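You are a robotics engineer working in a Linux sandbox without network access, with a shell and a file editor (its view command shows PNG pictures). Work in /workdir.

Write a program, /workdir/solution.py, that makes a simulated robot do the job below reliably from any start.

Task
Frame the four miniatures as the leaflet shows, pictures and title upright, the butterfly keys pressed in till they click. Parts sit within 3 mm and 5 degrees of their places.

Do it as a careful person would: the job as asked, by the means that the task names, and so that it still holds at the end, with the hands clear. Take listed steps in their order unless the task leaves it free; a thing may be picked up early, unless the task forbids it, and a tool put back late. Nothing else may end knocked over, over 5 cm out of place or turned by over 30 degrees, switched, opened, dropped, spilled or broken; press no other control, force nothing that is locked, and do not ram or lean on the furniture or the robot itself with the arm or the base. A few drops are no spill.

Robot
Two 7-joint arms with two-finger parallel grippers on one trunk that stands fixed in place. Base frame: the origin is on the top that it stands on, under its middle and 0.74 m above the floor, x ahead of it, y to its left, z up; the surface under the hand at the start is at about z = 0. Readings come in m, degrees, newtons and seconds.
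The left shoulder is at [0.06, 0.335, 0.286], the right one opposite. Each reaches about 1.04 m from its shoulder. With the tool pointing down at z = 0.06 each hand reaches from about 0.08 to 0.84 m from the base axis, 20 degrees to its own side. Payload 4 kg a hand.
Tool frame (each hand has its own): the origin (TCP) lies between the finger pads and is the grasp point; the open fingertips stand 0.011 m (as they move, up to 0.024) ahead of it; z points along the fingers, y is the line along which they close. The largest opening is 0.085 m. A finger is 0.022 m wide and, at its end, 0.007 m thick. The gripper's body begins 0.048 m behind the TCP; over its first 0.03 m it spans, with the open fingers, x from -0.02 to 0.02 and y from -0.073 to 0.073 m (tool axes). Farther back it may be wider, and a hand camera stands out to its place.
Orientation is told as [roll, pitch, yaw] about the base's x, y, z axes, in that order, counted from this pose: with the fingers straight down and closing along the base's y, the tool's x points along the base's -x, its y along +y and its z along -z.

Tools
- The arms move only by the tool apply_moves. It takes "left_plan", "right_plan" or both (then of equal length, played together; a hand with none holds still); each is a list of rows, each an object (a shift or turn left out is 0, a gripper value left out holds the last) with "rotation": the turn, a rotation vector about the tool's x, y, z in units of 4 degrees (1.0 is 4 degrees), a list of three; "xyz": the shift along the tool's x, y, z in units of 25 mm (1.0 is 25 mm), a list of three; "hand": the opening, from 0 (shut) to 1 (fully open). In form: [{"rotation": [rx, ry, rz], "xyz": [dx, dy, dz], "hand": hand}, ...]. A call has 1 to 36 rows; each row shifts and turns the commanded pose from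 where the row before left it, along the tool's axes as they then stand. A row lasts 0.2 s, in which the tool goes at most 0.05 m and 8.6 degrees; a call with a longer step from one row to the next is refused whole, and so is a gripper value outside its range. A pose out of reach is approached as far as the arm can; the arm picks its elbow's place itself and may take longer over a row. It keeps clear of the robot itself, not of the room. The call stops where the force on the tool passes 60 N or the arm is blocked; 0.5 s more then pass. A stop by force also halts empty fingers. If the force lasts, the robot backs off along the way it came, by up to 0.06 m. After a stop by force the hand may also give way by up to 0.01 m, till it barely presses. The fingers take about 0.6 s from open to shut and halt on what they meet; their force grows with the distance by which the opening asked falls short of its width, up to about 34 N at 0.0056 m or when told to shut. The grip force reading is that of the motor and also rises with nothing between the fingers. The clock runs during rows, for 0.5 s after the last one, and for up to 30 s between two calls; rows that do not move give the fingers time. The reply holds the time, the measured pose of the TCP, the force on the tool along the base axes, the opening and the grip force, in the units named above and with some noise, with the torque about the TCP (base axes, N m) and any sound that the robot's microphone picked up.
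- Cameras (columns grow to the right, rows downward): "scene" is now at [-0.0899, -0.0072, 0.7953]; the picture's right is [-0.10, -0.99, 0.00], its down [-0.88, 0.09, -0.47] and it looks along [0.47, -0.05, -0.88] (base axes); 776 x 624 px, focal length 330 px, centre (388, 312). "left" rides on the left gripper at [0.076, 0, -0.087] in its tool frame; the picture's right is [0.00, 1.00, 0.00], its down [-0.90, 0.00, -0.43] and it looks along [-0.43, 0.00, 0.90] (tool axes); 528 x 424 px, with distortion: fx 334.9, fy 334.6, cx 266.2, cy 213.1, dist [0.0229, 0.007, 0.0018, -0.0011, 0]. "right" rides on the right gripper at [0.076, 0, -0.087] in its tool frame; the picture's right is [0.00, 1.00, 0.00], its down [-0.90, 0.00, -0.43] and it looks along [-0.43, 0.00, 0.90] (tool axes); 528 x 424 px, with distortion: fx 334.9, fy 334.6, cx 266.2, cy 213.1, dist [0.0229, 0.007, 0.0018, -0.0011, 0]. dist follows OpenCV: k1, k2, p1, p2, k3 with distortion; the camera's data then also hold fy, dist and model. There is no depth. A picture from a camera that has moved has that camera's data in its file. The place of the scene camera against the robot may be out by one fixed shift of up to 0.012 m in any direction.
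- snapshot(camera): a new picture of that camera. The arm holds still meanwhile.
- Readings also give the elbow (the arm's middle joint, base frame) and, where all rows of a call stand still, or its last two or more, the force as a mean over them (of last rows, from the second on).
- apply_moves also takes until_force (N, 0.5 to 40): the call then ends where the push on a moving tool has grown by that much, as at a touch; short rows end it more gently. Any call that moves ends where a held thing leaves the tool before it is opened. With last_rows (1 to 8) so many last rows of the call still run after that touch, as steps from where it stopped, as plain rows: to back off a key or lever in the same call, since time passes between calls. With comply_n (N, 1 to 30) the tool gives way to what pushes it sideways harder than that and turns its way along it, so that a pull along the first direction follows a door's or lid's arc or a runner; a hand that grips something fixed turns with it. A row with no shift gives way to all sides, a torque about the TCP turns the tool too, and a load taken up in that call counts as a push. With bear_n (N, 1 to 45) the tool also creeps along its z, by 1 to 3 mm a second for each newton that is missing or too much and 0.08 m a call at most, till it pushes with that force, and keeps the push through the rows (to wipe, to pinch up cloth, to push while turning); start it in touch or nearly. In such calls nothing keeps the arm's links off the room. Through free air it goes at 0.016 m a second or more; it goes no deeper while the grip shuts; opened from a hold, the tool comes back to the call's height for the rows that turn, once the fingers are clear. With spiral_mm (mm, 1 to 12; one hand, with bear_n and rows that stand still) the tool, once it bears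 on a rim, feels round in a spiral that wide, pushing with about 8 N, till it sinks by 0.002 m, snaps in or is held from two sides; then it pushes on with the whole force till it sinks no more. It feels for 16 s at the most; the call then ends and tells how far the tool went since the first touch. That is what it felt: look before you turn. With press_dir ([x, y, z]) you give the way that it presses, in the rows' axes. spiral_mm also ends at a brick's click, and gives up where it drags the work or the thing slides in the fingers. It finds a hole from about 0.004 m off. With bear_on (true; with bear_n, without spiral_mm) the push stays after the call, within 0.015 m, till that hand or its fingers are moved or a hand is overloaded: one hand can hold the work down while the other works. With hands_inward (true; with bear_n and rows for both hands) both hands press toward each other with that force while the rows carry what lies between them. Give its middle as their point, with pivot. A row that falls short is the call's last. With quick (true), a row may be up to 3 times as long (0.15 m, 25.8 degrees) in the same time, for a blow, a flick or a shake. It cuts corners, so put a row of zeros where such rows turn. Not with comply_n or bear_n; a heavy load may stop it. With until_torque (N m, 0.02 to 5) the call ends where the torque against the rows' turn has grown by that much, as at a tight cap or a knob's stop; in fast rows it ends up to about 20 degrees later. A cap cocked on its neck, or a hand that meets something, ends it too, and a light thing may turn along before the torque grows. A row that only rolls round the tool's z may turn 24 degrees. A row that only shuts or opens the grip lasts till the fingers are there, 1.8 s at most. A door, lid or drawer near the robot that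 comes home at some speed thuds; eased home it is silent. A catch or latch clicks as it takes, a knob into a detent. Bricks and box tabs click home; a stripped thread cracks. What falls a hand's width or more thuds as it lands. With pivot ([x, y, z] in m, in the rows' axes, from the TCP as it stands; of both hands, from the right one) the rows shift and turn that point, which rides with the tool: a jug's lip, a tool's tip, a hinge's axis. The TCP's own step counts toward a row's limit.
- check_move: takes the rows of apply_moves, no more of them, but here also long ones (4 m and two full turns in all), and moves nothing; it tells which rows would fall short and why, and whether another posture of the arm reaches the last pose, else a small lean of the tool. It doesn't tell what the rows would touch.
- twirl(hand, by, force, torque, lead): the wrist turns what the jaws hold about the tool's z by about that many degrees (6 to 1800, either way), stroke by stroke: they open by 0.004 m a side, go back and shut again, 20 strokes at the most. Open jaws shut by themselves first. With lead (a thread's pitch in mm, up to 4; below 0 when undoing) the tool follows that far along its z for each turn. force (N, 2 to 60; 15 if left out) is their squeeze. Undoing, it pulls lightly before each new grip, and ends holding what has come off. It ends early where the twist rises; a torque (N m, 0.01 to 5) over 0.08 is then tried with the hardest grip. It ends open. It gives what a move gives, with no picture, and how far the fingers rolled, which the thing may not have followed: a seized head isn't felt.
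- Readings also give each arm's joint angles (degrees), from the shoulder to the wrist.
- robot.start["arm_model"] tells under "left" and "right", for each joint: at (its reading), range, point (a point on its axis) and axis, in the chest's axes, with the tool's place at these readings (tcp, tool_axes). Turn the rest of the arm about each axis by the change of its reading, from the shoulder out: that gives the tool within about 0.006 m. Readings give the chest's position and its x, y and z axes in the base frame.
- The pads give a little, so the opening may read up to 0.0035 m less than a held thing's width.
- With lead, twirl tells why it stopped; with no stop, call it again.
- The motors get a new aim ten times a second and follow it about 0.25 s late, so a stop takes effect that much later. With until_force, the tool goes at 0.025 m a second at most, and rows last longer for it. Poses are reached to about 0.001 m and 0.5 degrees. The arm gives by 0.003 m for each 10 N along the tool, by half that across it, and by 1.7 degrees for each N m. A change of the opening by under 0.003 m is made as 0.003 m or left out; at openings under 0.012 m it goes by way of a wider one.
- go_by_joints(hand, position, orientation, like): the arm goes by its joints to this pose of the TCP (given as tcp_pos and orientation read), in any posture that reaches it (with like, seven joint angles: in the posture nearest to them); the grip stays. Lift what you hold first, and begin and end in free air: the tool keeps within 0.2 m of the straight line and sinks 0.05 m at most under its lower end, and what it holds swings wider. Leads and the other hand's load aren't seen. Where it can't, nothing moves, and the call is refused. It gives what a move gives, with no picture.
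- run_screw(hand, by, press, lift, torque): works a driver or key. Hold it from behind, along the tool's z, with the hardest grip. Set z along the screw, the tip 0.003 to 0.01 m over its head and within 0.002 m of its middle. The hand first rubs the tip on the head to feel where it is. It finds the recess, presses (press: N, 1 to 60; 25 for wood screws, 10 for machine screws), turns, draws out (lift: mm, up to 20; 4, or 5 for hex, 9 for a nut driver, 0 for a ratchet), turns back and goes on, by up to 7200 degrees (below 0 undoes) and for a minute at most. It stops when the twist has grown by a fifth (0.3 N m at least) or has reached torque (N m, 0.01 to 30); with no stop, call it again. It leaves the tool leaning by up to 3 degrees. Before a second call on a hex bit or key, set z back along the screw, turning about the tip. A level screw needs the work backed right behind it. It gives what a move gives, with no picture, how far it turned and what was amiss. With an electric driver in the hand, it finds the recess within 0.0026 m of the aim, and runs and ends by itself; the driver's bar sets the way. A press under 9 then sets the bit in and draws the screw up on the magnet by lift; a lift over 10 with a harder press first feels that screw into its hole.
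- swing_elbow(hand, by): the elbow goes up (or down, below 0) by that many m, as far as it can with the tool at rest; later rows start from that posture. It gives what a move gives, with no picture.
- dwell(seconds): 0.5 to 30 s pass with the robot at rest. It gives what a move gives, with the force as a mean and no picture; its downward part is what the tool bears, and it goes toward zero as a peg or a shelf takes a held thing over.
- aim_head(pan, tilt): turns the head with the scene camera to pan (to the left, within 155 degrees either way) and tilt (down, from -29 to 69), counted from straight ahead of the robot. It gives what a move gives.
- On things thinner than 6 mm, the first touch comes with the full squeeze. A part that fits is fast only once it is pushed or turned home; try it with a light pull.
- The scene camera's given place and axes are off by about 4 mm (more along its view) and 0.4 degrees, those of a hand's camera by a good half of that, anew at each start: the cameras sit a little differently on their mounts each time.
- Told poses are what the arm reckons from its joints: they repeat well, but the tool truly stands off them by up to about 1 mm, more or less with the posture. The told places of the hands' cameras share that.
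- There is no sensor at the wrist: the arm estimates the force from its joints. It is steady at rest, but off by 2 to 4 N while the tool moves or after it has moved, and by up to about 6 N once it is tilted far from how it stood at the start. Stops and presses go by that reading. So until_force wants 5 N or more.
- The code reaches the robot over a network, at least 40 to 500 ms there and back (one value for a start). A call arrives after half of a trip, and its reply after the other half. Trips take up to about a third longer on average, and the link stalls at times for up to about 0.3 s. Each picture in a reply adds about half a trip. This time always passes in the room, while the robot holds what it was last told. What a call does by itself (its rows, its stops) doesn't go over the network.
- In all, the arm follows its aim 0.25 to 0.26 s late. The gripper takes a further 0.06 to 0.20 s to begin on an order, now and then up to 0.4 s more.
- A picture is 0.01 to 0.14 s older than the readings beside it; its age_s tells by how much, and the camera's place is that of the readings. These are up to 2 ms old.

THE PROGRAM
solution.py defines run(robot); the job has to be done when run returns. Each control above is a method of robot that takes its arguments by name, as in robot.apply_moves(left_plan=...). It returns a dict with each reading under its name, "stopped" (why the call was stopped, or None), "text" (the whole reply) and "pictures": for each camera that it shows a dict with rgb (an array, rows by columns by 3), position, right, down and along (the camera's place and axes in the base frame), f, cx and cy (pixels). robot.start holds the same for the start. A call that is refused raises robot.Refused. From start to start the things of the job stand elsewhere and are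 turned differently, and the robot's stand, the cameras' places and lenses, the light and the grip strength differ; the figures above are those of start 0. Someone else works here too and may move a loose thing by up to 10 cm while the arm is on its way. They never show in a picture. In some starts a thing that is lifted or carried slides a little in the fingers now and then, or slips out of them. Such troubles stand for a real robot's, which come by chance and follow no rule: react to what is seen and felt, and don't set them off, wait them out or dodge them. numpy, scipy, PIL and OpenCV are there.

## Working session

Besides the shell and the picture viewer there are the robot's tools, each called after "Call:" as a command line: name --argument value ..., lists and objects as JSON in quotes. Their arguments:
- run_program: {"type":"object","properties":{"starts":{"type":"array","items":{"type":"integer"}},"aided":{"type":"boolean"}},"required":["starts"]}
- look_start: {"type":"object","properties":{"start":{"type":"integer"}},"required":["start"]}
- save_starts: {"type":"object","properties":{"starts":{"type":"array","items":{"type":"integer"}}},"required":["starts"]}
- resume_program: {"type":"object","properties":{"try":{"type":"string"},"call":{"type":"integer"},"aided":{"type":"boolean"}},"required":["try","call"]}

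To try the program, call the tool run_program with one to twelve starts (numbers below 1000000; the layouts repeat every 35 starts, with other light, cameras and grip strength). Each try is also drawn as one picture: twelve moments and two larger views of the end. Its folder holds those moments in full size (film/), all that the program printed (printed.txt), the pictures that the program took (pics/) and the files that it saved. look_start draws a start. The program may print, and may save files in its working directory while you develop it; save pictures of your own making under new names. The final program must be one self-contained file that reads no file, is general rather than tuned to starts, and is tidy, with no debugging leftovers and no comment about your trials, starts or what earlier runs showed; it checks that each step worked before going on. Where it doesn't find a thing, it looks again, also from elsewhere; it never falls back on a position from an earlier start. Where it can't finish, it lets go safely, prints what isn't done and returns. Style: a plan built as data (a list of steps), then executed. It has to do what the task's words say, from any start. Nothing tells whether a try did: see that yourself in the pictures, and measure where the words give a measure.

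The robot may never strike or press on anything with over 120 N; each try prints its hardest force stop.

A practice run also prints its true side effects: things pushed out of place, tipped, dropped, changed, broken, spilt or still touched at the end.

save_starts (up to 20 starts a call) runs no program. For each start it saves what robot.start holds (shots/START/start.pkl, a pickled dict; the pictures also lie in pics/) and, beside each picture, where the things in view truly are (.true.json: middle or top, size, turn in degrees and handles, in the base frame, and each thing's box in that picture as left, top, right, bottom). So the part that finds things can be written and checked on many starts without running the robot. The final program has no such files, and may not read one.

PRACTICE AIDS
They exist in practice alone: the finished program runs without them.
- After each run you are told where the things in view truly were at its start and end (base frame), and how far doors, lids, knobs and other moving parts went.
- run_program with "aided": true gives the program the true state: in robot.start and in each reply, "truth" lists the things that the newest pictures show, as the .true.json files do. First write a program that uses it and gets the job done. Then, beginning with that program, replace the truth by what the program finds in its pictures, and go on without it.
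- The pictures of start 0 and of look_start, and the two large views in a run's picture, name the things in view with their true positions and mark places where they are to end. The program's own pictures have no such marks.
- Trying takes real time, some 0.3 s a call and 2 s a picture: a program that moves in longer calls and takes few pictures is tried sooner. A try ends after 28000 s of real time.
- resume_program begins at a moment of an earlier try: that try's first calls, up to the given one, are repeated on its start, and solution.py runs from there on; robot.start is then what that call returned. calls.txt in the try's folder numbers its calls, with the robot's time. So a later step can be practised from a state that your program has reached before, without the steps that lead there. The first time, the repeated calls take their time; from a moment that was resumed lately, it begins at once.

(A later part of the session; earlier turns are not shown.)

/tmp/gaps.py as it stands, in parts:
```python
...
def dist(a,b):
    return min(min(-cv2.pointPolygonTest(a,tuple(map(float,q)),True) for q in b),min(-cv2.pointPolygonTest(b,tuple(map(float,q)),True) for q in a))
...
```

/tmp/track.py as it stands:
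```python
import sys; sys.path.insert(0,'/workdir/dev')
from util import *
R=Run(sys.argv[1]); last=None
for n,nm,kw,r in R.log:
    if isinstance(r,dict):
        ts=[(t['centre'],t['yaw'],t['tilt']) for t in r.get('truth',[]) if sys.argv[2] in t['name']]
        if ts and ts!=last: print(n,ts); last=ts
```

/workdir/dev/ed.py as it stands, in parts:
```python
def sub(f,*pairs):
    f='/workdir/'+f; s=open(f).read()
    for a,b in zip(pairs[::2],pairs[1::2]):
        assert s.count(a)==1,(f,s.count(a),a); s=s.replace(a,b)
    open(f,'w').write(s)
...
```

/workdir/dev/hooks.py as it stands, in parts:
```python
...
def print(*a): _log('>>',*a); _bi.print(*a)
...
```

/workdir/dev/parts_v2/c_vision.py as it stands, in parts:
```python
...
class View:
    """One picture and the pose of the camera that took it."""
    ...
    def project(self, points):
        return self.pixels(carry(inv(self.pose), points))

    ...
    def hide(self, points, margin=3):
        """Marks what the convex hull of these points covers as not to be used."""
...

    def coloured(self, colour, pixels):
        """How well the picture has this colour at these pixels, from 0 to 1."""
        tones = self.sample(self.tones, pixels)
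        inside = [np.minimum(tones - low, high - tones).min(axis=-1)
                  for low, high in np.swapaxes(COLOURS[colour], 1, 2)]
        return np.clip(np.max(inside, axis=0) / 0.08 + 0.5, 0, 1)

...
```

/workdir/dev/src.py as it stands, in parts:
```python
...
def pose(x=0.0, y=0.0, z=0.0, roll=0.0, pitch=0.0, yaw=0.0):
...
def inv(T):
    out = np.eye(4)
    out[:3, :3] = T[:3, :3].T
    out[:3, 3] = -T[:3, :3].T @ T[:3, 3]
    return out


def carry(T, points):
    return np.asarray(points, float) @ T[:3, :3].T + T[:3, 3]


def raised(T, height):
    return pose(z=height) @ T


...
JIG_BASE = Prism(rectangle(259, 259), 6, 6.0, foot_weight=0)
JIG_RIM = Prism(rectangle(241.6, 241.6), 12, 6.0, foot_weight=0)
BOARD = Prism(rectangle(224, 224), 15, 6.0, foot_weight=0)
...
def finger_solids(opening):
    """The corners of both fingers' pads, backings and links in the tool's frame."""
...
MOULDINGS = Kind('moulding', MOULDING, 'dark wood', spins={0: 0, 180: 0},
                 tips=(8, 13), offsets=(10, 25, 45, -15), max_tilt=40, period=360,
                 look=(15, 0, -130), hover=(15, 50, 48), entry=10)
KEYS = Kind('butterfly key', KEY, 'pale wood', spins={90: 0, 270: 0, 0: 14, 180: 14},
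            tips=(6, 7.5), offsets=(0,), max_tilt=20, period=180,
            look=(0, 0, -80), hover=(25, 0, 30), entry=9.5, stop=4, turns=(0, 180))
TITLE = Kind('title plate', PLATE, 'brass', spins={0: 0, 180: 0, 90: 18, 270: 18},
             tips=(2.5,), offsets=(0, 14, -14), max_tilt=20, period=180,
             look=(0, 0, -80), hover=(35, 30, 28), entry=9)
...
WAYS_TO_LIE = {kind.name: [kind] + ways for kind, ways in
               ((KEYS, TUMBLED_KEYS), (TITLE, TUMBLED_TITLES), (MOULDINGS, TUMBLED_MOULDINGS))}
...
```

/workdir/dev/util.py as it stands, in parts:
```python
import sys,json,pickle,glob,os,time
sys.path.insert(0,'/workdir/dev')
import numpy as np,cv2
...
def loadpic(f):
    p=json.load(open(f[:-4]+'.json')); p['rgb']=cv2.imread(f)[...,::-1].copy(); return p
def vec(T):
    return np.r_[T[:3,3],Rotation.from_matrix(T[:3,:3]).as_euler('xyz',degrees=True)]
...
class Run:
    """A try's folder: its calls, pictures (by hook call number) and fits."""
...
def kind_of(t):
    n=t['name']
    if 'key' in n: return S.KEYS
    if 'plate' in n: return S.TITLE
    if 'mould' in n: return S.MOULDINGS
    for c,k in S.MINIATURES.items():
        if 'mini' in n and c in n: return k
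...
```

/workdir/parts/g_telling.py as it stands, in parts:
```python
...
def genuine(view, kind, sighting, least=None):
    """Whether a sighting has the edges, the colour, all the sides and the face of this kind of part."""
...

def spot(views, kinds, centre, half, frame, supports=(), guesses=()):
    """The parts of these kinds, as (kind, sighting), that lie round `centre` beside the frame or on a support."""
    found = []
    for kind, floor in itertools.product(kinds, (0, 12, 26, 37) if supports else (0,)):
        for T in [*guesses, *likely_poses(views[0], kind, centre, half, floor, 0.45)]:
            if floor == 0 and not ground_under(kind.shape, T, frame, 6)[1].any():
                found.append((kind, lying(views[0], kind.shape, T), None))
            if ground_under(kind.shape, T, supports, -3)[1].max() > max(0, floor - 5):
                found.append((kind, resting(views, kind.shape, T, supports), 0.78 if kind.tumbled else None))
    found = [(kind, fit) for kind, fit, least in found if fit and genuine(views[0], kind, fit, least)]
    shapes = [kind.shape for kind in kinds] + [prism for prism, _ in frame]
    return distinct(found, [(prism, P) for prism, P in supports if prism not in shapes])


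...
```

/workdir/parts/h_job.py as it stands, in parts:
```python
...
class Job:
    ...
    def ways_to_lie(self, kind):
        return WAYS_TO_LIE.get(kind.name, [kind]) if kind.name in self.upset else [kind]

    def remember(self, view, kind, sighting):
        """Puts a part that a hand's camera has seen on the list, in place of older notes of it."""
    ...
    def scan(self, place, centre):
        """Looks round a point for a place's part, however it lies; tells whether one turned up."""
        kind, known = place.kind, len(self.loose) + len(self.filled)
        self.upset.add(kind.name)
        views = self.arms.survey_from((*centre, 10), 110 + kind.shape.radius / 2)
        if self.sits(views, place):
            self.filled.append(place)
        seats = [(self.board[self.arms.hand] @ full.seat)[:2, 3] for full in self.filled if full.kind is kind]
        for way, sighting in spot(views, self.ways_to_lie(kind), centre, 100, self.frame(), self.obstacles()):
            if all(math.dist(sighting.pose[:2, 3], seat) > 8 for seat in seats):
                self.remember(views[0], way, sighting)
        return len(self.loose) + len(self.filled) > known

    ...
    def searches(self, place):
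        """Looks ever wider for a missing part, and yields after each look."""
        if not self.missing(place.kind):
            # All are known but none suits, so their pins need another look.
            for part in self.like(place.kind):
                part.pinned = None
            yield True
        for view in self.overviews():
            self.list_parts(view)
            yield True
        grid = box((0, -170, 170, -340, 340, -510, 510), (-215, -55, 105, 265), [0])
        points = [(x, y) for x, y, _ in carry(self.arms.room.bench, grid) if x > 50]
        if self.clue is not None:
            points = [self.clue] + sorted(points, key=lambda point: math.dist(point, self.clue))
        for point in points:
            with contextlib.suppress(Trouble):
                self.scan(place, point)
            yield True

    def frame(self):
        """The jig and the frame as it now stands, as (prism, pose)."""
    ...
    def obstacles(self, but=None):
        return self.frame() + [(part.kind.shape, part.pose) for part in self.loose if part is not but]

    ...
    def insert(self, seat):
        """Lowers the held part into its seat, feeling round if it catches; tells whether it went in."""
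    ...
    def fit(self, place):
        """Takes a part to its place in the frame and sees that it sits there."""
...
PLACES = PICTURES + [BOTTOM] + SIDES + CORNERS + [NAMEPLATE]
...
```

```bash
cd /workdir && python3 /tmp/track.py 029_start91 mould | tail -3 | cut -c1-250; L=$(grep -n 'lean: the moulding is no' runs/029_start91/log.txt | head -1 | cut -d: -f1); sed -n "$((L-32)),$((L+110))p" runs/029_start91/log.txt | grep -v 'fit lying.*sup 0.[0-5]' | cut -c1-190
```

```text
125 [([0.419, -0.101, 0.031], 0.0, 0), ([0.435, 0.041, 0.074], 180.0, 0), ([0.516, -0.005, 0.026], 90.0, 0), ([0.251, -0.266, 0.011], 23.0, 0)]
126 [([0.419, -0.101, 0.031], 0.0, 0), ([0.418, 0.094, 0.056], 180.0, 0), ([0.516, -0.005, 0.026], 90.0, 0), ([0.251, -0.266, 0.011], 23.0, 0)]
127 [([0.419, -0.101, 0.031], 0.0, 0), ([0.419, 0.091, 0.026], 180.0, 0), ([0.515, -0.005, 0.026], 90.0, 0), ([0.251, -0.266, 0.011], 23.0, 0)]
     fit resting MOULDING_ON_SHORT_SIDE [497.54, -2.87, 37.48, 3.55, 2.42, 89.76] d [-3.31, -1.02, 0.48, 3.55, 2.42, -0.24] sup 0.63 seen 0.32
     fit resting MOULDING_ON_SHORT_SIDE [493.91, -3.7, 36.87, 8.9, 0.34, 89.8] d [-0.82, 3.58, -0.87, 5.35, -2.07, 0.17] sup 0.60 seen 0.40
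     fit resting MOULDING_ON_SHORT_SIDE [430.74, 120.06, 29.32, -7.38, -10.31, 5.77] d [-10.12, -2.48, -7.68, -7.38, -10.31, -0.23] sup 0.31 seen 0.83
     fit resting MOULDING_ON_SHORT_SIDE [428.03, 119.86, 25.62, -7.19, -11.03, 5.54] d [-3.34, 0.48, -3.12, 0.15, -0.69, -0.32] sup 0.26 seen 0.85
     fit resting MOULDING_ON_LONG_SIDE [388.55, 112.96, -50.53, -4.07, -0.41, -0.06] d [-27.37, -3.9, -50.53, -4.07, -0.41, -0.06] sup 0.87 seen 1.00
     fit resting MOULDING_ON_LONG_SIDE [388.83, 113.56, -40.64, -4.04, -0.39, -0.13] d [0.35, -0.1, 9.91, 0.03, 0.03, -0.07] sup 0.52 seen 1.00
     fit resting MOULDING_ON_LONG_SIDE [422.62, 83.21, 3.64, -3.22, -5.47, 1.01] d [-6.74, -2.31, 3.64, -3.22, -5.47, 1.01] sup 0.59 seen 0.88
     fit resting MOULDING_ON_LONG_SIDE [429.92, 82.52, 4.09, -4.62, 0.82, -0.37] d [7.3, -0.81, -0.29, -1.51, 6.35, -1.03] sup 0.43 seen 0.88
     fit resting MOULDING_ON_LONG_SIDE [510.14, 6.88, 2.99, -2.62, -2.25, 87.48] d [2.08, -2.32, 2.99, -2.62, -2.25, 0.48] sup 0.34 seen 0.47
     fit resting MOULDING_ON_LONG_SIDE [510.82, 6.81, 4.81, -4.9, -0.91, 87.56] d [0.03, -0.76, 1.79, -2.27, 1.33, 0.14] sup 0.29 seen 0.56
     fit resting MOULDING_ON_LONG_SIDE [435.01, 85.21, 21.15, -6.43, -2.62, 0.4] d [-3.3, -2.55, 9.15, -6.43, -2.62, 0.4] sup 0.59 seen 0.79
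     fit resting MOULDING_ON_LONG_SIDE [444.01, 84.81, 34.99, -12.39, 0.29, -0.27] d [9.63, -1.96, 13.28, -5.98, 2.97, -0.34] sup 0.44 seen 0.77
     fit resting MOULDING_ON_LONG_SIDE [405.31, 115.43, -16.66, 0.8, -1.21, -0.01] d [-19.56, -1.43, -28.66, 0.8, -1.21, -0.01] sup 0.84 seen 1.00
     fit resting MOULDING_ON_LONG_SIDE [399.46, 114.9, -30.91, 1.98, -0.41, -0.09] d [-6.15, -0.72, -14.11, 1.18, 0.8, -0.1] sup 0.60 seen 1.00
     fit resting MOULDING_ON_LONG_SIDE [499.01, -1.62, 26.98, 4.51, -3.37, 90.85] d [-2.07, 1.98, 14.98, 4.51, -3.37, 0.85] sup 0.64 seen 0.42
     fit resting MOULDING_ON_LONG_SIDE [493.55, -1.09, 38.94, 8.83, -2.42, 90.34] d [1.32, 6.37, 11.44, 4.29, 0.9, -0.58] sup 0.55 seen 0.45
     fit resting MOULDING_ON_LONG_SIDE [427.59, 97.84, 20.33, -3.43, -3.78, 0.21] d [-6.24, -3.35, -5.67, -3.43, -3.78, 0.21] sup 0.49 seen 0.86
     fit resting MOULDING_ON_LONG_SIDE [432.35, 97.85, 21.99, -3.58, 1.46, -0.13] d [4.86, -0.08, 1.34, -0.16, 5.25, -0.03] sup 0.43 seen 0.84
     fit resting MOULDING_ON_LONG_SIDE [503.85, 69.86, 26.11, -3.8, -0.41, 90.39] d [0.01, -2.85, 0.11, -3.8, -0.41, 0.39] sup 0.33 seen 0.66
     fit resting MOULDING_ON_LONG_SIDE [507.55, 71.21, 29.26, -11.24, 0.88, 89.89] d [1.35, -3.91, 2.88, -7.44, 1.32, -0.42] sup 0.30 seen 0.57
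     fit resting MOULDING_ON_LONG_SIDE [463.12, 97.53, 66.92, -1.83, 7.69, -1.83] d [11.38, 3.05, 29.92, -1.83, 7.69, -1.83] sup 0.53 seen 0.73
     fit resting MOULDING_ON_LONG_SIDE [459.73, 97.44, 64.74, -1.09, 8.12, -2.0] d [-3.07, -0.11, -2.61, 0.76, 0.43, -0.16] sup 0.36 seen 0.70
     fit resting MOULDING_ON_LONG_SIDE [496.77, -1.16, 40.67, 3.74, -1.41, 90.46] d [-1.6, -0.25, 3.67, 3.74, -1.41, 0.46] sup 0.62 seen 0.39
     fit resting MOULDING_ON_LONG_SIDE [492.05, -0.67, 49.93, 7.78, -0.89, 89.98] d [0.76, 5.31, 8.92, 4.03, 0.5, -0.51] sup 0.57 seen 0.43
     fit resting MOULDING_ON_LONG_SIDE [417.71, 123.58, 22.91, 1.07, -19.37, 5.8] d [-22.72, 2.39, -14.09, 1.07, -19.37, -0.2] sup 0.33 seen 0.95
     fit resting MOULDING_ON_LONG_SIDE [410.36, 121.68, 13.53, 1.58, -21.25, 4.85] d [-10.18, -1.26, -6.34, 0.2, -1.9, -0.85] sup 0.27 seen 0.96
151 go_by l  t 413.8 [426.8, 26.2, 186.8] [-26.5, 8.7, 175.4] F [2.0, 1.3, -1.4] w 85.1 0.1 [38, 43, -30, 79, 40, 86, -73]  
152 apply l  t 415.4 [433.5, 68.4, 101.0] [-26.5, 8.7, 175.4] F [-0.5, -1.0, -0.9] w 45.1 0.2 [35, 46, -27, 91, 44, 72, -78]  
153 snapshot left
     fit check_before_grip MOULDING [426.16, 95.91, 35.49, -8.09, -0.46, 179.47] d [1.76, 1.11, -0.01, 0.01, -0.03, -0.3] sup 0.13 seen 0.93
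     fit check_before_grip MOULDING_ON_SHORT_SIDE [427.93, 99.01, 35.93, -7.96, -0.41, 179.8] d [0.0, -2.04, 0.0, 0.14, -0.02, 0.03] sup 0.09 seen 0.80
     fit check_before_grip MOULDING_ON_LONG_SIDE [427.95, 96.4, 35.54, -7.86, -0.24, 179.69] d [-0.03, 0.6, -0.02, 0.24, 0.16, -0.06] sup 0.12 seen 1.00
>> lean: the moulding is no longer where it was
154 apply l  t 417.6 [433.7, 68.3, 101.8] [-26.5, 8.8, 175.4] F [-0.3, -1.1, -0.9] w 85.1 0.1 [35, 46, -27, 91, 44, 72, -78]  
155 go_by l  t 420.2 [398.6, 122.6, 174.3] [-0.2, 10.0, 179.9] F [3.0, -2.1, 1.0] w 85.1 0.1 [-2, 24, -50, 114, 36, 48, -69]  
156 snapshot left
157 apply l  t 422.0 [398.8, 71.5, 173.3] [-0.3, 9.9, 179.9] F [1.3, 1.1, -0.6] w 85.1 0.0 [7, 28, -49, 109, 38, 52, -75]  
158 snapshot left
     fit sits group [418.84, -6.1, 15.03, -0.02, -0.0, 0.06] d [-1.58, -0.05, 0.03, -0.02, -0.0, 0.05] sup 0.76 seen 0.50
     fit sits MOULDING [325.46, -7.75, 15.45, 0.01, -0.02, -90.03] d [1.55, 2.62, -0.08, 0.0, -0.0, -0.1] sup 0.39 seen 0.61
     fit resting MOULDING [417.95, 90.55, 13.73, -2.09, 0.35, 179.77] d [3.22, -2.55, 13.73, -2.09, 0.35, -0.23] sup 0.80 seen 0.98
     fit resting MOULDING [417.86, 90.6, 13.97, -2.19, 0.22, 179.74] d [0.09, -0.06, 0.24, -0.1, -0.14, -0.03] sup 0.85 seen 0.98
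     fit resting MOULDING [513.47, 35.98, 6.62, -1.63, -4.85, 90.86] d [-0.24, -0.01, 6.62, -1.63, -4.85, 0.86] sup 0.54 seen 0.49
     fit resting MOULDING [516.4, 34.17, 4.67, 1.07, -0.86, 90.37] d [-2.02, -2.85, -1.87, 2.66, 4.0, -0.37] sup 0.51 seen 0.52
     fit resting MOULDING [418.03, 89.9, 13.7, -0.28, -0.36, 179.66] d [-1.36, 0.34, 1.7, -0.28, -0.36, -0.34] sup 0.92 seen 0.98
     fit resting MOULDING [417.85, 90.6, 13.97, -2.2, 0.22, 179.74] d [0.18, -0.7, 0.27, -1.92, 0.58, 0.08] sup 0.85 seen 0.98
     fit resting MOULDING [508.69, 8.59, 29.94, -1.86, 3.85, 88.24] d [-0.64, 0.23, 17.94, -1.86, 3.85, 1.24] sup 0.48 seen 0.40
     fit resting MOULDING [507.82, 10.53, 36.05, -0.5, 0.98, 89.72] d [1.5, 0.72, 6.25, 1.27, -2.91, 1.39] sup 0.64 seen 0.42
     fit resting MOULDING [424.02, 93.12, 28.29, -0.71, 0.95, 179.9] d [-0.6, -0.62, 2.29, -0.71, 0.95, -0.1] sup 0.74 seen 0.93
     fit resting MOULDING [427.47, 96.44, 33.96, -7.83, -0.17, 179.77] d [-3.53, -3.4, 5.57, -7.12, -1.11, -0.15] sup 0.61 seen 0.89
     fit resting MOULDING [508.7, 20.43, 28.65, 0.76, -1.15, 90.25] d [2.21, 0.25, 2.65, 0.76, -1.15, 0.25] sup 0.58 seen 0.43
     fit resting MOULDING [513.2, 20.17, 25.26, -0.04, 2.08, 89.51] d [-0.34, -4.55, -3.33, -0.82, 3.22, -0.78] sup 0.57 seen 0.46
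     fit resting MOULDING [429.23, 95.04, 38.53, -0.08, 0.89, 179.91] d [0.94, 1.96, 1.53, -0.08, 0.89, -0.09] sup 0.78 seen 0.85
     fit resting MOULDING [427.5, 96.45, 33.98, -7.85, -0.17, 179.77] d [1.81, -1.4, -4.52, -7.77, -1.06, -0.15] sup 0.61 seen 0.89
     fit resting MOULDING [498.37, 37.78, 44.12, 10.35, 3.31, 89.69] d [-2.95, 3.83, 7.12, 10.35, 3.31, -0.31] sup 0.29 seen 0.45
     fit resting MOULDING [497.49, 37.92, 43.48, 19.2, 2.85, 89.49] d [0.18, 0.76, -0.78, 8.86, -0.49, -0.12] sup 0.41 seen 0.51
     fit resting MOULDING_ON_SHORT_SIDE [389.1, 118.25, -46.44, 4.68, -0.05, -0.12] d [-25.39, 1.1, -46.44, 4.68, -0.05, -0.12] sup 0.87 seen 1.00
     fit resting MOULDING_ON_SHORT_SIDE [396.34, 134.75, -31.99, 36.49, -0.28, -0.02] d [7.22, 17.64, 13.05, 31.81, -0.22, 0.11] sup 0.62 seen 1.00
     fit resting MOULDING_ON_SHORT_SIDE [428.15, 84.07, 8.15, -3.29, -7.15, 1.23] d [-2.01, -1.74, 8.15, -3.29, -7.15, 1.23] sup 0.64 seen 0.87
     fit resting MOULDING_ON_SHORT_SIDE [428.5, 84.07, 8.18, -3.29, -6.65, 1.13] d [0.35, -0.0, -0.01, -0.02, 0.5, -0.07] sup 0.40 seen 0.88
     fit resting MOULDING_ON_SHORT_SIDE [510.77, 14.76, 8.44, -1.21, -3.04, 89.51] d [-1.64, -0.1, 8.44, -1.21, -3.04, 2.51] sup 0.26 seen 0.74
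     fit resting MOULDING_ON_SHORT_SIDE [511.58, 17.93, 4.45, -2.58, -13.21, 92.37] d [2.96, -0.69, -4.17, -1.2, -10.23, 2.61] sup 0.40 seen 0.90
     fit resting MOULDING_ON_SHORT_SIDE [435.48, 86.78, 20.06, -2.78, -6.68, 1.13] d [-1.4, -1.26, 8.06, -2.78, -6.68, 1.13] sup 0.63 seen 0.84
     fit resting MOULDING_ON_SHORT_SIDE [428.63, 84.56, 7.32, -1.99, -5.86, 0.95] d [-8.33, -1.52, -11.94, 0.77, 0.82, -0.14] sup 0.42 seen 0.88
     fit resting MOULDING_ON_SHORT_SIDE [389.14, 118.53, -46.12, 5.19, -0.19, -0.11] d [-36.54, 1.38, -58.12, 5.19, -0.19, -0.11] sup 0.86 seen 1.00
     fit resting MOULDING_ON_SHORT_SIDE [390.31, 120.93, -43.52, 9.41, -0.49, -0.1] d [1.18, 2.63, 2.37, 4.22, -0.31, 0.04] sup 0.78 seen 1.00
     fit resting MOULDING_ON_SHORT_SIDE [509.75, 4.21, 17.74, -3.34, -8.63, 91.61] d [1.24, 1.0, 5.74, -3.34, -8.63, 1.61] sup 0.51 seen 0.70
     fit resting MOULDING_ON_SHORT_SIDE [508.73, 7.06, 21.85, -3.23, -11.17, 91.96] d [3.46, 0.73, 3.68, 0.16, -2.55, 0.19] sup 0.45 seen 0.74
     fit resting MOULDING_ON_SHORT_SIDE [455.44, 94.92, 39.42, 5.45, -0.05, -0.25] d [9.6, 4.64, 13.42, 5.45, -0.05, -0.25] sup 0.49 seen 0.75
     fit resting MOULDING_ON_SHORT_SIDE [461.08, 97.81, 49.61, 7.12, 0.03, -0.28] d [5.64, 3.87, 9.86, 1.67, 0.08, -0.03] sup 0.50 seen 0.71
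     fit resting MOULDING_ON_SHORT_SIDE [507.29, -4.17, 32.16, -3.59, 0.26, 89.98] d [-4.9, -1.01, 6.16, -3.59, 0.26, -0.02] sup 0.58 seen 0.53
     fit resting MOULDING_ON_SHORT_SIDE [503.97, -2.93, 50.46, -4.08, 0.54, 89.78] d [1.16, 2.17, 18.48, -0.49, 0.3, -0.18] sup 0.70 seen 0.39
     fit resting MOULDING_ON_SHORT_SIDE [429.8, 121.37, 8.63, 8.12, 12.69, -1.27] d [-4.84, 1.99, -17.37, 8.12, 12.69, -1.27] sup 0.66 seen 0.89
     fit resting MOULDING_ON_SHORT_SIDE [431.84, 121.44, 8.03, 4.17, 14.95, -1.18] d [2.12, 0.09, -0.15, -3.98, 2.24, -0.23] sup 0.47 seen 0.89
     fit resting MOULDING_ON_SHORT_SIDE [480.78, 99.24, 76.05, -0.88, 0.16, -0.31] d [28.23, 4.48, 39.05, -0.88, 0.16, -0.31] sup 0.80 seen 0.67
     fit resting MOULDING_ON_SHORT_SIDE [478.8, 99.26, 76.06, -0.91, 0.31, -0.3] d [-1.97, 0.01, 0.01, -0.02, 0.15, 0.0] sup 0.45 seen 0.64
     fit resting MOULDING_ON_SHORT_SIDE [506.34, 67.75, 37.43, -3.7, -1.41, 90.28] d [2.09, -2.3, 0.43, -3.7, -1.41, 0.28] sup 0.47 seen 0.50
     fit resting MOULDING_ON_SHORT_SIDE [505.9, 67.92, 39.93, -3.76, -0.17, 89.91] d [0.23, 0.28, 2.52, -0.07, 1.27, -0.29] sup 0.43 seen 0.53
     fit resting MOULDING_ON_SHORT_SIDE [430.3, 118.27, 32.25, -12.38, -8.42, 6.12] d [-9.35, -4.64, -4.75, -12.38, -8.42, 0.12] sup 0.30 seen 0.87
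     fit resting MOULDING_ON_SHORT_SIDE [427.9, 118.42, 28.91, -11.96, -8.89, 5.99] d [-2.84, 1.03, -2.8, 0.4, -0.43, -0.22] sup 0.26 seen 0.88
     fit resting MOULDING_ON_LONG_SIDE [394.0, 113.47, -47.43, -3.94, 0.27, -0.11] d [-20.49, -3.68, -47.43, -3.94, 0.27, -0.11] sup 0.87 seen 1.00
     fit resting MOULDING_ON_LONG_SIDE [394.97, 113.81, -42.93, -3.7, -0.23, -0.12] d [0.95, 0.03, 4.52, 0.24, -0.5, -0.04] sup 0.57 seen 1.00
     fit resting MOULDING_ON_LONG_SIDE [423.61, 83.26, 7.41, -4.51, -5.91, 0.97] d [-6.55, -2.54, 7.41, -4.51, -5.91, 0.97] sup 0.59 seen 0.91
     fit resting MOULDING_ON_LONG_SIDE [426.21, 85.46, 1.92, 1.96, -0.45, -0.17] d [2.06, 2.59, -5.55, 6.37, 5.53, -0.72] sup 0.36 seen 0.95
     fit resting MOULDING_ON_LONG_SIDE [507.75, 15.11, 29.69, -3.78, -13.56, 92.54] d [-1.45, 2.94, 29.69, -3.78, -13.56, 5.54] sup 0.58 seen 0.46
     fit resting MOULDING_ON_LONG_SIDE [505.83, 14.61, 39.24, -3.76, -10.06, 91.75] d [1.84, 1.32, 9.48, -0.16, 3.54, -0.55] sup 0.55 seen 0.57
     fit resting MOULDING_ON_LONG_SIDE [428.38, 86.5, 20.28, -3.4, -3.65, 0.49] d [-8.5, -1.55, 8.28, -3.4, -3.65, 0.49] sup 0.58 seen 0.87
     fit resting MOULDING_ON_LONG_SIDE [440.51, 84.11, 34.25, -12.83, -0.22, -0.29] d [12.97, -3.27, 13.01, -9.47, 3.48, -0.57] sup 0.45 seen 0.82
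     fit resting MOULDING_ON_LONG_SIDE [393.99, 113.47, -47.28, -3.93, 0.22, -0.11] d [-31.69, -3.67, -59.28, -3.93, 0.22, -0.11] sup 0.87 seen 1.00
     fit resting MOULDING_ON_LONG_SIDE [395.1, 113.79, -42.97, -3.73, -0.27, -0.11] d [1.09, 0.02, 4.33, 0.2, -0.49, -0.03] sup 0.57 seen 1.00
     fit resting MOULDING_ON_LONG_SIDE [507.67, 0.75, 30.18, -3.83, -10.92, 92.04] d [-2.22, 3.09, 18.18, -3.83, -10.92, 2.04] sup 0.72 seen 0.45
     fit resting MOULDING_ON_LONG_SIDE [505.47, 3.36, 40.94, -3.92, -14.36, 92.58] d [4.68, 1.43, 10.17, 0.02, -3.47, 0.3] sup 0.67 seen 0.48
     fit resting MOULDING_ON_LONG_SIDE [444.26, 88.76, 33.81, -4.28, 0.08, -0.29] d [-1.57, -1.52, 7.81, -4.28, 0.08, -0.29] sup 0.54 seen 0.78
     fit resting MOULDING_ON_LONG_SIDE [441.92, 84.04, 34.37, -12.97, -0.2, -0.29] d [-2.32, -4.76, 0.2, -8.69, -0.27, -0.01] sup 0.39 seen 0.81
     fit resting MOULDING_ON_LONG_SIDE [507.41, 1.59, 31.55, -3.67, -5.44, 91.01] d [0.87, -1.13, 5.55, -3.67, -5.44, 1.01] sup 0.69 seen 0.45
     fit resting MOULDING_ON_LONG_SIDE [506.13, -0.54, 37.6, -3.73, -6.31, 91.05] d [-1.53, 0.91, 6.29, -0.05, -0.88, -0.02] sup 0.66 seen 0.48
     fit resting MOULDING_ON_LONG_SIDE [414.51, 116.12, -12.82, 1.35, -4.7, 0.07] d [-20.13, -3.26, -38.82, 1.35, -4.7, 0.07] sup 0.64 seen 1.00
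     fit resting MOULDING_ON_LONG_SIDE [408.53, 115.7, -30.36, 2.94, -4.28, 0.01] d [-7.4, -0.82, -16.97, 1.58, 0.42, -0.07] sup 0.55 seen 1.00
     fit resting MOULDING_ON_LONG_SIDE [457.77, 98.61, 64.4, -0.77, 11.42, -1.06] d [5.22, 3.85, 27.4, -0.77, 11.42, -1.06] sup 0.56 seen 0.78
     fit resting MOULDING_ON_LONG_SIDE [452.07, 98.44, 61.41, -0.72, 12.89, -1.13] d [-4.99, -0.22, -4.06, 0.06, 1.47, -0.04] sup 0.35 seen 0.77
     fit resting MOULDING_ON_LONG_SIDE [506.24, 65.57, 37.93, -3.71, -1.47, 90.32] d [-0.08, -2.2, 0.93, -3.71, -1.47, 0.32] sup 0.44 seen 0.58
     fit resting MOULDING_ON_LONG_SIDE [509.21, 76.66, 43.93, -10.68, -3.92, 90.65] d [11.22, -3.39, 5.5, -6.95, -2.46, 0.17] sup 0.41 seen 0.58
     fit resting MOULDING_ON_LONG_SIDE [421.87, 125.22, 32.86, 5.2, -11.62, 6.16] d [-17.01, 3.15, -4.14, 5.2, -11.62, 0.16] sup 0.34 seen 0.89
     fit resting MOULDING_ON_LONG_SIDE [412.49, 122.35, 26.56, 4.09, -17.19, 4.6] d [-10.71, -2.22, -4.05, -1.45, -5.68, -0.98] sup 0.26 seen 0.99
159 go_by l  t 437.4 [426.6, 122.8, 198.1] [10.1, 9.4, -178.6] F [0.8, -0.7, 0.1] w 85.1 0.0 [25, 14, -1, 114, -7, 39, -21]  
160 apply l  t 438.9 [433.2, 106.4, 104.6] [10.2, 9.9, -178.6] F [1.9, -0.9, -0.7] w 45.1 0.0 [26, 26, -2, 120, -9, 21, -21]  
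161 snapshot left
     fit check_before_grip MOULDING [427.19, 98.94, 34.12, -10.1, -0.42, 179.68] d [0.32, -2.48, -0.21, -2.25, -0.24, -0.12] sup 0.64 seen 0.88
     fit check_before_grip MOULDING_ON_SHORT_SIDE [427.5, 97.68, 34.11, -6.94, -0.21, 179.73] d [0.0, -1.24, -0.05, 0.91, -0.03, -0.04] sup 0.45 seen 0.80
     fit check_before_grip MOULDING_ON_LONG_SIDE [430.23, 97.69, 34.05, -7.0, 0.06, 179.78] d [-2.73, -1.25, -0.09, 0.85, 0.23, 0.04] sup 0.41 seen 0.95
162 apply l {'until_force': 8.0} t 442.9 [433.8, 101.5, 70.2] [8.0, 9.5, -179.0] F [0.1, -1.0, 0.3] w 45.1 0.1 [30, 31, 0, 119, -7, 18, -24]  
163 apply l  t 444.5 [433.7, 101.5, 70.1] [8.0, 9.5, -179.0] F [0.1, -1.0, 0.3] w 0.0 29.1 [30, 31, 0, 119, -7, 18, -24]  
164 apply l  t 446.1 [433.7, 101.5, 70.1] [8.0, 9.5, -179.0] F [0.0, -1.0, 0.3] w 45.1 0.0 [30, 31, 0, 119, -7, 18, -24]  
>> lean: the fingers did not close on the moulding
165 apply l  t 447.3 [433.1, 101.1, 87.3] [8.0, 9.5, -179.0] F [1.2, -0.3, -0.1] w 45.6 0.0 [31, 29, 1, 119, -7, 21, -24]  
166 apply l  t 448.9 [433.3, 101.0, 87.2] [8.0, 9.5, -179.0] F [1.1, -0.2, -0.2] w 85.1 0.1 [31, 29, 1, 119, -7, 20, -24]  
167 go_by l  t 452.2 [398.9, 124.3, 174.1] [0.0, 9.8, -179.8] F [-1.3, -1.0, -0.7] w 85.1 0.1 [-2, 24, -50, 114, 36, 48, -68]  
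168 snapshot left
169 apply l  t 453.8 [398.9, 73.8, 173.9] [-0.1, 9.7, -179.9] F [1.5, 0.4, -0.6] w 85.1 0.1 [8, 28, -48, 109, 37, 51, -74]  
170 snapshot left
     fit sits group [419.28, -5.7, 15.14, 0.0, 0.0, 0.1] d [-1.13, 0.34, 0.13, 0.0, 0.0, 0.09] sup 0.80 seen 0.50
     fit sits MOULDING [325.61, -7.36, 15.57, 0.0, 0.02, -90.1] d [1.49, 2.32, -0.07, 0.01, 0.02, -0.2] sup 0.41 seen 0.61
     fit resting MOULDING [419.36, 87.61, 9.43, 4.0, 0.77, 179.95] d [1.07, 0.08, 9.43, 4.0, 0.77, -0.05] sup 0.80 seen 0.98
     fit resting MOULDING [417.91, 90.19, 15.53, 0.47, 0.24, 179.67] d [1.37, -2.14, 6.29, -3.53, -0.55, -0.23] sup 0.83 seen 0.98
     fit resting MOULDING [510.22, 17.02, 12.7, 0.02, 5.02, 86.73] d [1.23, 2.57, 12.7, 0.02, 5.02, -0.27] sup 0.34 seen 0.44
     fit resting MOULDING [507.6, 18.38, 21.54, 1.6, 9.77, 85.85] d [0.43, 2.7, 8.91, 1.66, 4.75, -0.87] sup 0.33 seen 0.48
     fit resting MOULDING [424.14, 126.99, 0.39, 5.81, 0.02, -0.04] d [1.46, 1.04, 0.39, 5.81, 0.02, -0.04] sup 0.61 seen 0.96
     fit resting MOULDING [425.7, 118.96, 4.24, -11.28, 0.17, -0.24] d [1.56, -7.6, 4.64, -17.09, 0.13, -0.22] sup 0.48 seen 0.96
     fit resting MOULDING [418.29, 89.92, 13.39, -0.54, -0.54, 179.74] d [-0.11, 0.02, 1.39, -0.54, -0.54, -0.26] sup 0.92 seen 0.98
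     fit resting MOULDING [417.93, 90.23, 15.54, 0.36, 0.23, 179.68] d [0.39, -0.33, 2.14, 0.89, 0.77, -0.05] sup 0.83 seen 0.98
     fit resting MOULDING [517.56, 15.81, 1.19, 1.04, -2.93, 90.78] d [0.15, -4.85, -10.81, 1.04, -2.93, 0.78] sup 0.69 seen 0.45
     fit resting MOULDING [516.14, 13.88, 9.0, 0.68, -4.52, 90.95] d [-1.51, 1.59, 7.87, -0.35, -1.59, 0.2] sup 0.66 seen 0.49
     fit resting MOULDING [425.8, 93.53, 29.83, -0.67, -0.26, 179.82] d [-0.87, -1.34, 3.83, -0.67, -0.26, -0.18] sup 0.81 seen 0.92
     fit resting MOULDING [428.83, 97.22, 36.51, -8.21, -0.41, 179.76] d [-2.99, -3.78, 6.66, -7.54, -0.15, -0.06] sup 0.60 seen 0.88
     fit resting MOULDING [509.06, 33.57, 21.79, 3.05, 2.61, 89.85] d [-2.34, -3.1, -4.21, 3.05, 2.61, -0.15] sup 0.49 seen 0.47
     fit resting MOULDING [511.05, 31.47, 16.97, 8.47, 10.52, 88.21] d [-1.88, -2.25, -4.8, 5.47, 7.81, -2.05] sup 0.48 seen 0.51
     fit resting MOULDING [429.51, 95.13, 38.83, 0.73, 1.04, -179.95] d [2.18, 1.57, 1.83, 0.73, 1.04, 0.05] sup 0.79 seen 0.85
     fit resting MOULDING [432.96, 99.47, 46.54, -8.32, 0.45, 179.96] d [-3.59, -4.25, 7.71, -9.04, -0.59, -0.08] sup 0.61 seen 0.82
     fit resting MOULDING [497.89, 21.44, 55.89, 0.98, -2.64, 90.52] d [3.53, 5.83, 18.89, 0.98, -2.64, 0.52] sup 0.41 seen 0.39
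     fit resting MOULDING [496.85, 21.29, 68.33, -7.81, -3.25, 90.51] d [0.44, 1.25, 12.42, -8.79, -0.62, 0.0] sup 0.51 seen 0.38
     fit resting MOULDING_ON_SHORT_SIDE [390.33, 114.41, -38.61, 2.39, -4.56, 0.31] d [-27.9, -2.44, -38.61, 2.39, -4.56, 0.31] sup 0.88 seen 1.00
     fit resting MOULDING_ON_SHORT_SIDE [392.76, 122.41, -38.73, 12.53, -0.41, -0.04] d [2.45, 7.97, -0.65, 10.11, 4.13, -0.52] sup 0.64 seen 1.00
     fit resting MOULDING_ON_SHORT_SIDE [432.41, 86.46, 13.07, -0.86, -5.54, 1.05] d [0.75, 0.95, 13.07, -0.86, -5.54, 1.05] sup 0.40 seen 0.87
```

```bash
cd /workdir && grep -E 'list_parts MOULD' runs/029_start91/log.txt | cut -c1-150; awk '/^13[0-9] /{f=1} /^151 /{f=0} f' runs/029_start91/log.txt | grep -v -E 'fit (resting|sits)' | grep -v 'fit lying.*sup 0.[0-4]' | cut -c1-150; for s in 3 12; do grep -B7 'no longer' runs/029_start$s/log.txt | cut -c1-170; done
```

```text
     fit list_parts MOULDING [250.42, -264.58, -0.0, -0.0, -0.0, 22.26] d [1.48, 0.98, -0.0, -0.0, 0.0, -1.75] sup 0.94 seen 1.00
     fit list_parts MOULDING [148.77, -21.89, -0.0, -0.0, -0.0, 85.28] d [1.34, -1.22, -0.0, 0.0, 0.0, 1.27] sup 0.96 seen 1.00
     fit list_parts MOULDING [711.46, -77.11, 0.01, -0.0, -0.0, 103.75] d [2.06, -3.64, 0.0, 0.0, -0.0, -0.26] sup 0.97 seen 1.00
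     fit list_parts MOULDING [820.28, -43.23, 0.01, -0.0, -0.0, 103.42] d [0.51, -1.01, -0.0, 0.0, -0.0, -0.59] sup 0.97 seen 1.00
130 apply l  t 348.8 [448.3, 90.0, 175.9] [0.0, 19.9, 0.1] F [0.2, 0.8, -2.0] w 85.1 0.0 [10, 43, -30, 76, 9, 81, 142]  
131 snapshot left
132 go_by l  t 357.5 [444.5, 262.4, 370.2] [0.1, 0.1, 170.0] F [0.8, -0.9, -2.3] w 85.1 0.1 [11, 10, 2, 83, 0, 86, 1]  
133 snapshot scene
134 go_by r  t 360.6 [193.4, -696.3, 369.7] [-0.2, 0.0, 109.8] F [0.5, -1.5, 0.1] w 85.1 0.1 [-68, 10, 4, 83, -1, 86, 1]  
135 snapshot right
136 go_by r  t 363.3 [193.4, -696.3, 369.7] [-0.2, 0.0, 109.8] F [0.5, -1.5, 0.1] w 85.1 0.0 [-68, 10, 4, 83, -1, 86, 1]  
137 go_by l  t 364.3 [444.4, 262.3, 370.1] [0.1, 0.1, 169.9] F [0.8, -1.0, -2.2] w 85.1 0.0 [11, 10, 2, 83, 0, 86, 1]  
138 snapshot left
139 go_by l  t 368.7 [417.6, -182.8, 173.7] [0.1, 10.0, 134.9] F [0.7, 0.9, -1.2] w 85.1 0.1 [43, 45, -26, 70, 24, 60, -26]  
140 snapshot left
141 apply l  t 370.4 [382.4, -218.4, 174.3] [0.0, 10.0, 134.9] F [1.6, 0.0, -2.1] w 85.1 0.1 [49, 46, -25, 66, 24, 62, -30]  
142 snapshot left
143 go_by l  t 381.3 [417.5, -22.7, 174.0] [0.0, 10.2, 135.2] F [1.5, -0.7, -1.9] w 85.1 0.0 [21, 32, -35, 97, 26, 48, -22]  
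144 snapshot left
145 apply l  t 382.9 [382.1, -57.9, 173.7] [-0.2, 10.0, 135.2] F [2.0, -0.6, -3.0] w 85.1 0.1 [28, 32, -34, 97, 26, 49, -28]  
146 snapshot left
147 go_by l  t 397.7 [391.7, 124.1, 173.7] [-0.1, 10.1, 179.9] F [1.3, -0.9, -1.0] w 85.1 0.1 [-2, 24, -50, 116, 35, 47, -69]  
148 snapshot left
149 apply l  t 399.3 [391.8, 73.7, 173.3] [-0.2, 9.9, 179.8] F [-0.2, -1.2, -0.3] w 85.1 0.1 [8, 27, -47, 110, 37, 51, -75]  
150 snapshot left
     fit lying MOULDING [253.32, -273.96, -0.01, 0.0, 0.0, 2.85] d [-1.08, -0.04, -0.0, 0.0, 0.0, 0.03] sup 0.67 seen 1.00
     fit lying MOULDING [257.98, -273.72, -0.01, 0.0, 0.0, 2.85] d [-0.41, -0.03, -0.0, 0.0, 0.0, 0.03] sup 0.64 seen 1.00
     fit lying MOULDING [257.98, -273.72, -0.01, 0.0, 0.0, 2.85] d [-4.4, -0.03, -0.0, 0.0, 0.0, 0.03] sup 0.64 seen 1.00
     fit lying MOULDING [320.66, -189.69, -0.0, 0.0, 0.0, 5.97] d [-0.01, 1.96, -0.0, 0.0, 0.0, -0.03] sup 0.32 seen 0.57
30 apply r  t 117.5 [242.2, -254.7, 69.8] [-20.6, 28.4, -7.6] F [-0.8, -0.3, -1.1] w 45.1 0.0 [4, 43, -32, 120, 22, 60, 126]  
31 snapshot right
     fit check_before_grip MOULDING [242.43, -275.1, -0.01, 0.0, 0.0, 2.35] d [-0.01, -0.64, 0.0, -0.0, 0.0, -0.47] sup 0.10 seen 0.75
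>> lean: the moulding is no longer where it was
     fit lying MOULDING [358.6, -212.24, -0.0, 0.0, -0.0, 2.18] d [1.07, 0.03, -0.0, 0.0, -0.0, 0.08] sup 0.59 seen 0.53
     fit lying MOULDING [362.64, -211.97, -0.0, 0.0, -0.0, 2.38] d [1.12, 0.16, -0.0, 0.0, -0.0, 0.28] sup 0.63 seen 0.52
     fit lying MOULDING [364.78, -211.87, -0.0, 0.0, -0.0, 2.4] d [-0.75, 0.18, -0.0, 0.0, -0.0, 0.3] sup 0.63 seen 0.51
     fit lying MOULDING [369.15, -211.73, -0.0, 0.0, -0.0, 2.32] d [-0.37, 0.16, -0.0, 0.0, -0.0, 0.22] sup 0.58 seen 0.50
27 apply l  t 92.7 [221.9, -255.3, 69.8] [-20.5, 28.4, -6.0] F [1.4, -2.5, 0.3] w 45.2 0.1 [44, 58, -26, 75, -17, 50, 133]  
28 snapshot left
     fit check_before_grip MOULDING [233.95, -276.25, -0.01, 0.0, -0.0, 4.34] d [-2.76, -2.24, 0.0, -0.0, 0.0, 0.23] sup 0.21 seen 0.69
>> lean: the moulding is no longer where it was
```

```bash
cd /workdir && python3 - <<'E'
import sys; sys.path.insert(0,'/workdir/dev')
from ed import sub
sub('parts/c_vision.py',
"""    def coloured(self, colour, pixels):""","""    def overlap(self, points, corners):
        \"\"\"The share of these points that show within the outline of a solid with these corners.\"\"\"
        hull = cv2.convexHull(self.project(corners).astype(np.float32))
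        return np.mean([cv2.pointPolygonTest(hull, (x, y), False) > 0 for x, y in self.project(points)])

    def coloured(self, colour, pixels):""")
sub('parts/g_telling.py',
"""def spot(views, kinds, centre, half, frame, supports=(), guesses=()):
    \"\"\"The parts of these kinds, as (kind, sighting), that lie round `centre` beside the frame or on a support.\"\"\"
""","""def spot(views, kinds, centre, half, frame, supports=(), guesses=(), seated=()):
    \"\"\"The parts of these kinds, as (kind, sighting), that lie round `centre` beside the frame or on a support.

    `seated` gives the corners of such parts that sit in the frame and do not count.\"\"\"
""",
"""if fit and genuine(views[0], kind, fit, least)]
""","""if fit and genuine(views[0], kind, fit, least)
             and all(views[0].overlap(carry(fit.pose, kind.shape.face), corners) < 0.45 for corners in seated)]
""")
sub('parts/h_job.py',
"""        seats = [(self.board[self.arms.hand] @ full.seat)[:2, 3] for full in self.filled if full.kind is kind]
        for way, sighting in spot(views, self.ways_to_lie(kind), centre, 100, self.frame(), self.obstacles()):
            if all(math.dist(sighting.pose[:2, 3], seat) > 8 for seat in seats):
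                self.remember(views[0], way, sighting)
""","""        seated = [carry(self.arms.room.board @ p.seat, kind.shape.corners) for p in self.filled if p.kind is kind]
        for found in spot(views, self.ways_to_lie(kind), centre, 100, self.frame(), self.obstacles(), seated=seated):
            self.remember(views[0], *found)
""",
"""                self.scan(place, point)
            yield True
""","""                self.scan(place, point)
            yield True
        self.struck_off.clear()
""")
E
python3 dev/build.py; awk 'length>120{print FILENAME": "FNR}' parts/*.py
cat > /tmp/phantom.py <<'E'
import sys; sys.path.insert(0,'/workdir/dev')
from util import *
from multiprocessing import Pool
def pairs(R):
    """two-view looks: (views, truth)"""
    L={n:(nm,kw,r) for n,nm,kw,r in R.log}; seen=set()
    cams={}
    for f in R.fits:
        for n,c in zip(f['ns'],f['cams']): cams[n]=c
    for n in sorted(R.file):
        if n+2 in R.file and L[n+1][0]=='apply_moves' and L[n-1][0]=='go_by_joints' and L[n][1]['camera']!='scene' and abs(np.linalg.norm(R.tool(n)[:3,3]-R.tool(n+2)[:3,3])-50)<3 and n in cams:
            h=L[n][1]['camera']; rel=inv(R.tool(n))@cams[n]; vs=[]
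            for m in (n,n+2):
                v=View(loadpic(R.file[m]),R.tool(m)@rel)
                for c in finger_solids(85): v.hide(carry(R.tool(m),c))
                vs.append(v)
            yield n,vs,L[n][2]['truth'],R.tool(n)
def one(name):
    R=Run(name); out=[]; count=0
    b=[t for n,nm,kw,r in R.log if isinstance(r,dict) for t in r.get('truth',[]) if 'back' in t['name']][0]
    B=pose(b['centre'][0]*1000,b['centre'][1]*1000,15,yaw=b['yaw']); bench=raised(B,-15)
    for n,vs,tr,tool in pairs(R):
        centre=carry(tool,(0,0,tool[2,3]/-tool[2,2]))[:2]
        if math.dist(centre,B[:2,3])>230: continue
        parts=[(kind_of(t),t) for t in tr if kind_of(t)]
        filled=[p for p in PLACES if any(k is p.kind and math.dist(np.multiply(t['centre'][:2],1000),(B@p.seat)[:2,3])<4 for k,t in parts)]
        if len(filled)<5: continue
        frame=[(p,bench) for p in (JIG_BASE,JIG_RIM,BOARD)]+[(p.kind.shape,B@p.seat) for p in filled]
        count+=1
        for kind in (KEYS,TITLE,MOULDINGS):
            seated=[carry(B@p.seat,kind.shape.corners) for p in filled if p.kind is kind]
            for way,s in spot(vs,WAYS_TO_LIE[kind.name],centre,100,frame,frame,seated=seated):
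                d=min([math.dist(np.multiply(t['centre'][:2],1000),s.pose[:2,3]) for k,t in parts if k is kind]+[999])
                if d>6 or any(math.dist(s.pose[:2,3],(B@p.seat)[:2,3])<10 for p in filled if p.kind is kind):
                    out.append((name,n,kind.name,way.tumbled,way.shape.height,vec(inv(B)@s.pose).round().tolist(),round(s.support,2),round(s.seen,2),round(d)))
    return count,out
if __name__=='__main__':
    cv2.setNumThreads(1)
    names=[r for r in sorted(os.listdir('/workdir/runs')) if r[:3] in sys.argv[1:]]; total=0
    with Pool(2) as P:
        for c,out in P.imap(one,names):
            total+=c
            for o in out: print(o,flush=True)
    print(total,'looks')
E
time OMP_NUM_THREADS=1 timeout 570 python3 /tmp/phantom.py 029 026
```

```text
1781 lines
('026_start161', 173, 'title plate', True, 18, [-136.0, -33.0, -15.0, 0.0, 0.0, 90.0], np.float64(0.65), np.float64(1.0), 398)
('026_start55', 221, 'title plate', True, 18, [30.0, 243.0, -15.0, 0.0, 0.0, 169.0], np.float64(0.69), np.float64(0.98), 286)
('026_start60', 228, 'title plate', True, 18, [-69.0, -124.0, -9.0, -3.0, 1.0, 179.0], np.float64(0.78), np.float64(1.0), 567)
35 looks
real	6m20.439s
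user	11m25.479s
sys	0m1.170s
```

```bash
cd /workdir && python3 - <<'E'
from dev.util import *
for name in sorted(os.listdir('runs')):
    if name[:3] not in('013','014','015','016','017','018','019','020','021','022','025','026'): continue
    try: R=Run(name)
    except Exception as e: continue
    L={n:r for n,nm,kw,r in R.log}; best={}
    for f in R.fits:
        if f['shape']=='PLATE_ON_SIDE':
            for t in L[f['n']].get('truth',[]):
                if 'plate' in t['name'] and 80<t['tilt']<100 and math.dist(np.multiply(t['centre'][:2],1000),f['pose'][:2,3])<3:
                    best[f['n'],f['who']]=max(best.get((f['n'],f['who']),0),round(float(f['support']),2))
    if best: print(name,best)
E
```

```text
015_start11 {(468, 'spot'): 0.92, (472, 'spot'): 0.87, (474, 'check_before_grip'): 0.84, (506, 'spot'): 0.87, (508, 'check_before_grip'): 0.79}
015_start13 {(280, 'spot'): 0.94, (284, 'spot'): 0.85, (286, 'check_before_grip'): 0.75, (320, 'spot'): 0.84, (322, 'check_before_grip'): 0.78}
015_start14 {(699, 'spot'): 0.93, (703, 'spot'): 0.85, (705, 'check_before_grip'): 0.82, (712, 'spot'): 0.94, (716, 'spot'): 0.87, (718, 'check_before_grip'): 0.78, (752, 'spot'): 0.88, (754, 'check_before_grip'): 0.79}
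015_start16 {(285, 'spot'): 0.92, (289, 'spot'): 0.88, (291, 'check_before_grip'): 0.85, (323, 'spot'): 0.8, (325, 'check_before_grip'): 0.82}
015_start18 {(372, 'spot'): 0.79, (378, 'spot'): 0.66, (380, 'check_before_grip'): 0.73, (397, 'spot'): 0.84, (399, 'check_before_grip'): 0.82, (467, 'spot'): 0.76, (469, 'check_before_grip'): 0.75, (481, 'spot'): 0.89, (483, 'check_before_grip'): 0.84}
019_start73 {(356, 'lying'): 0.92, (358, 'check_before_grip'): 0.78}
```

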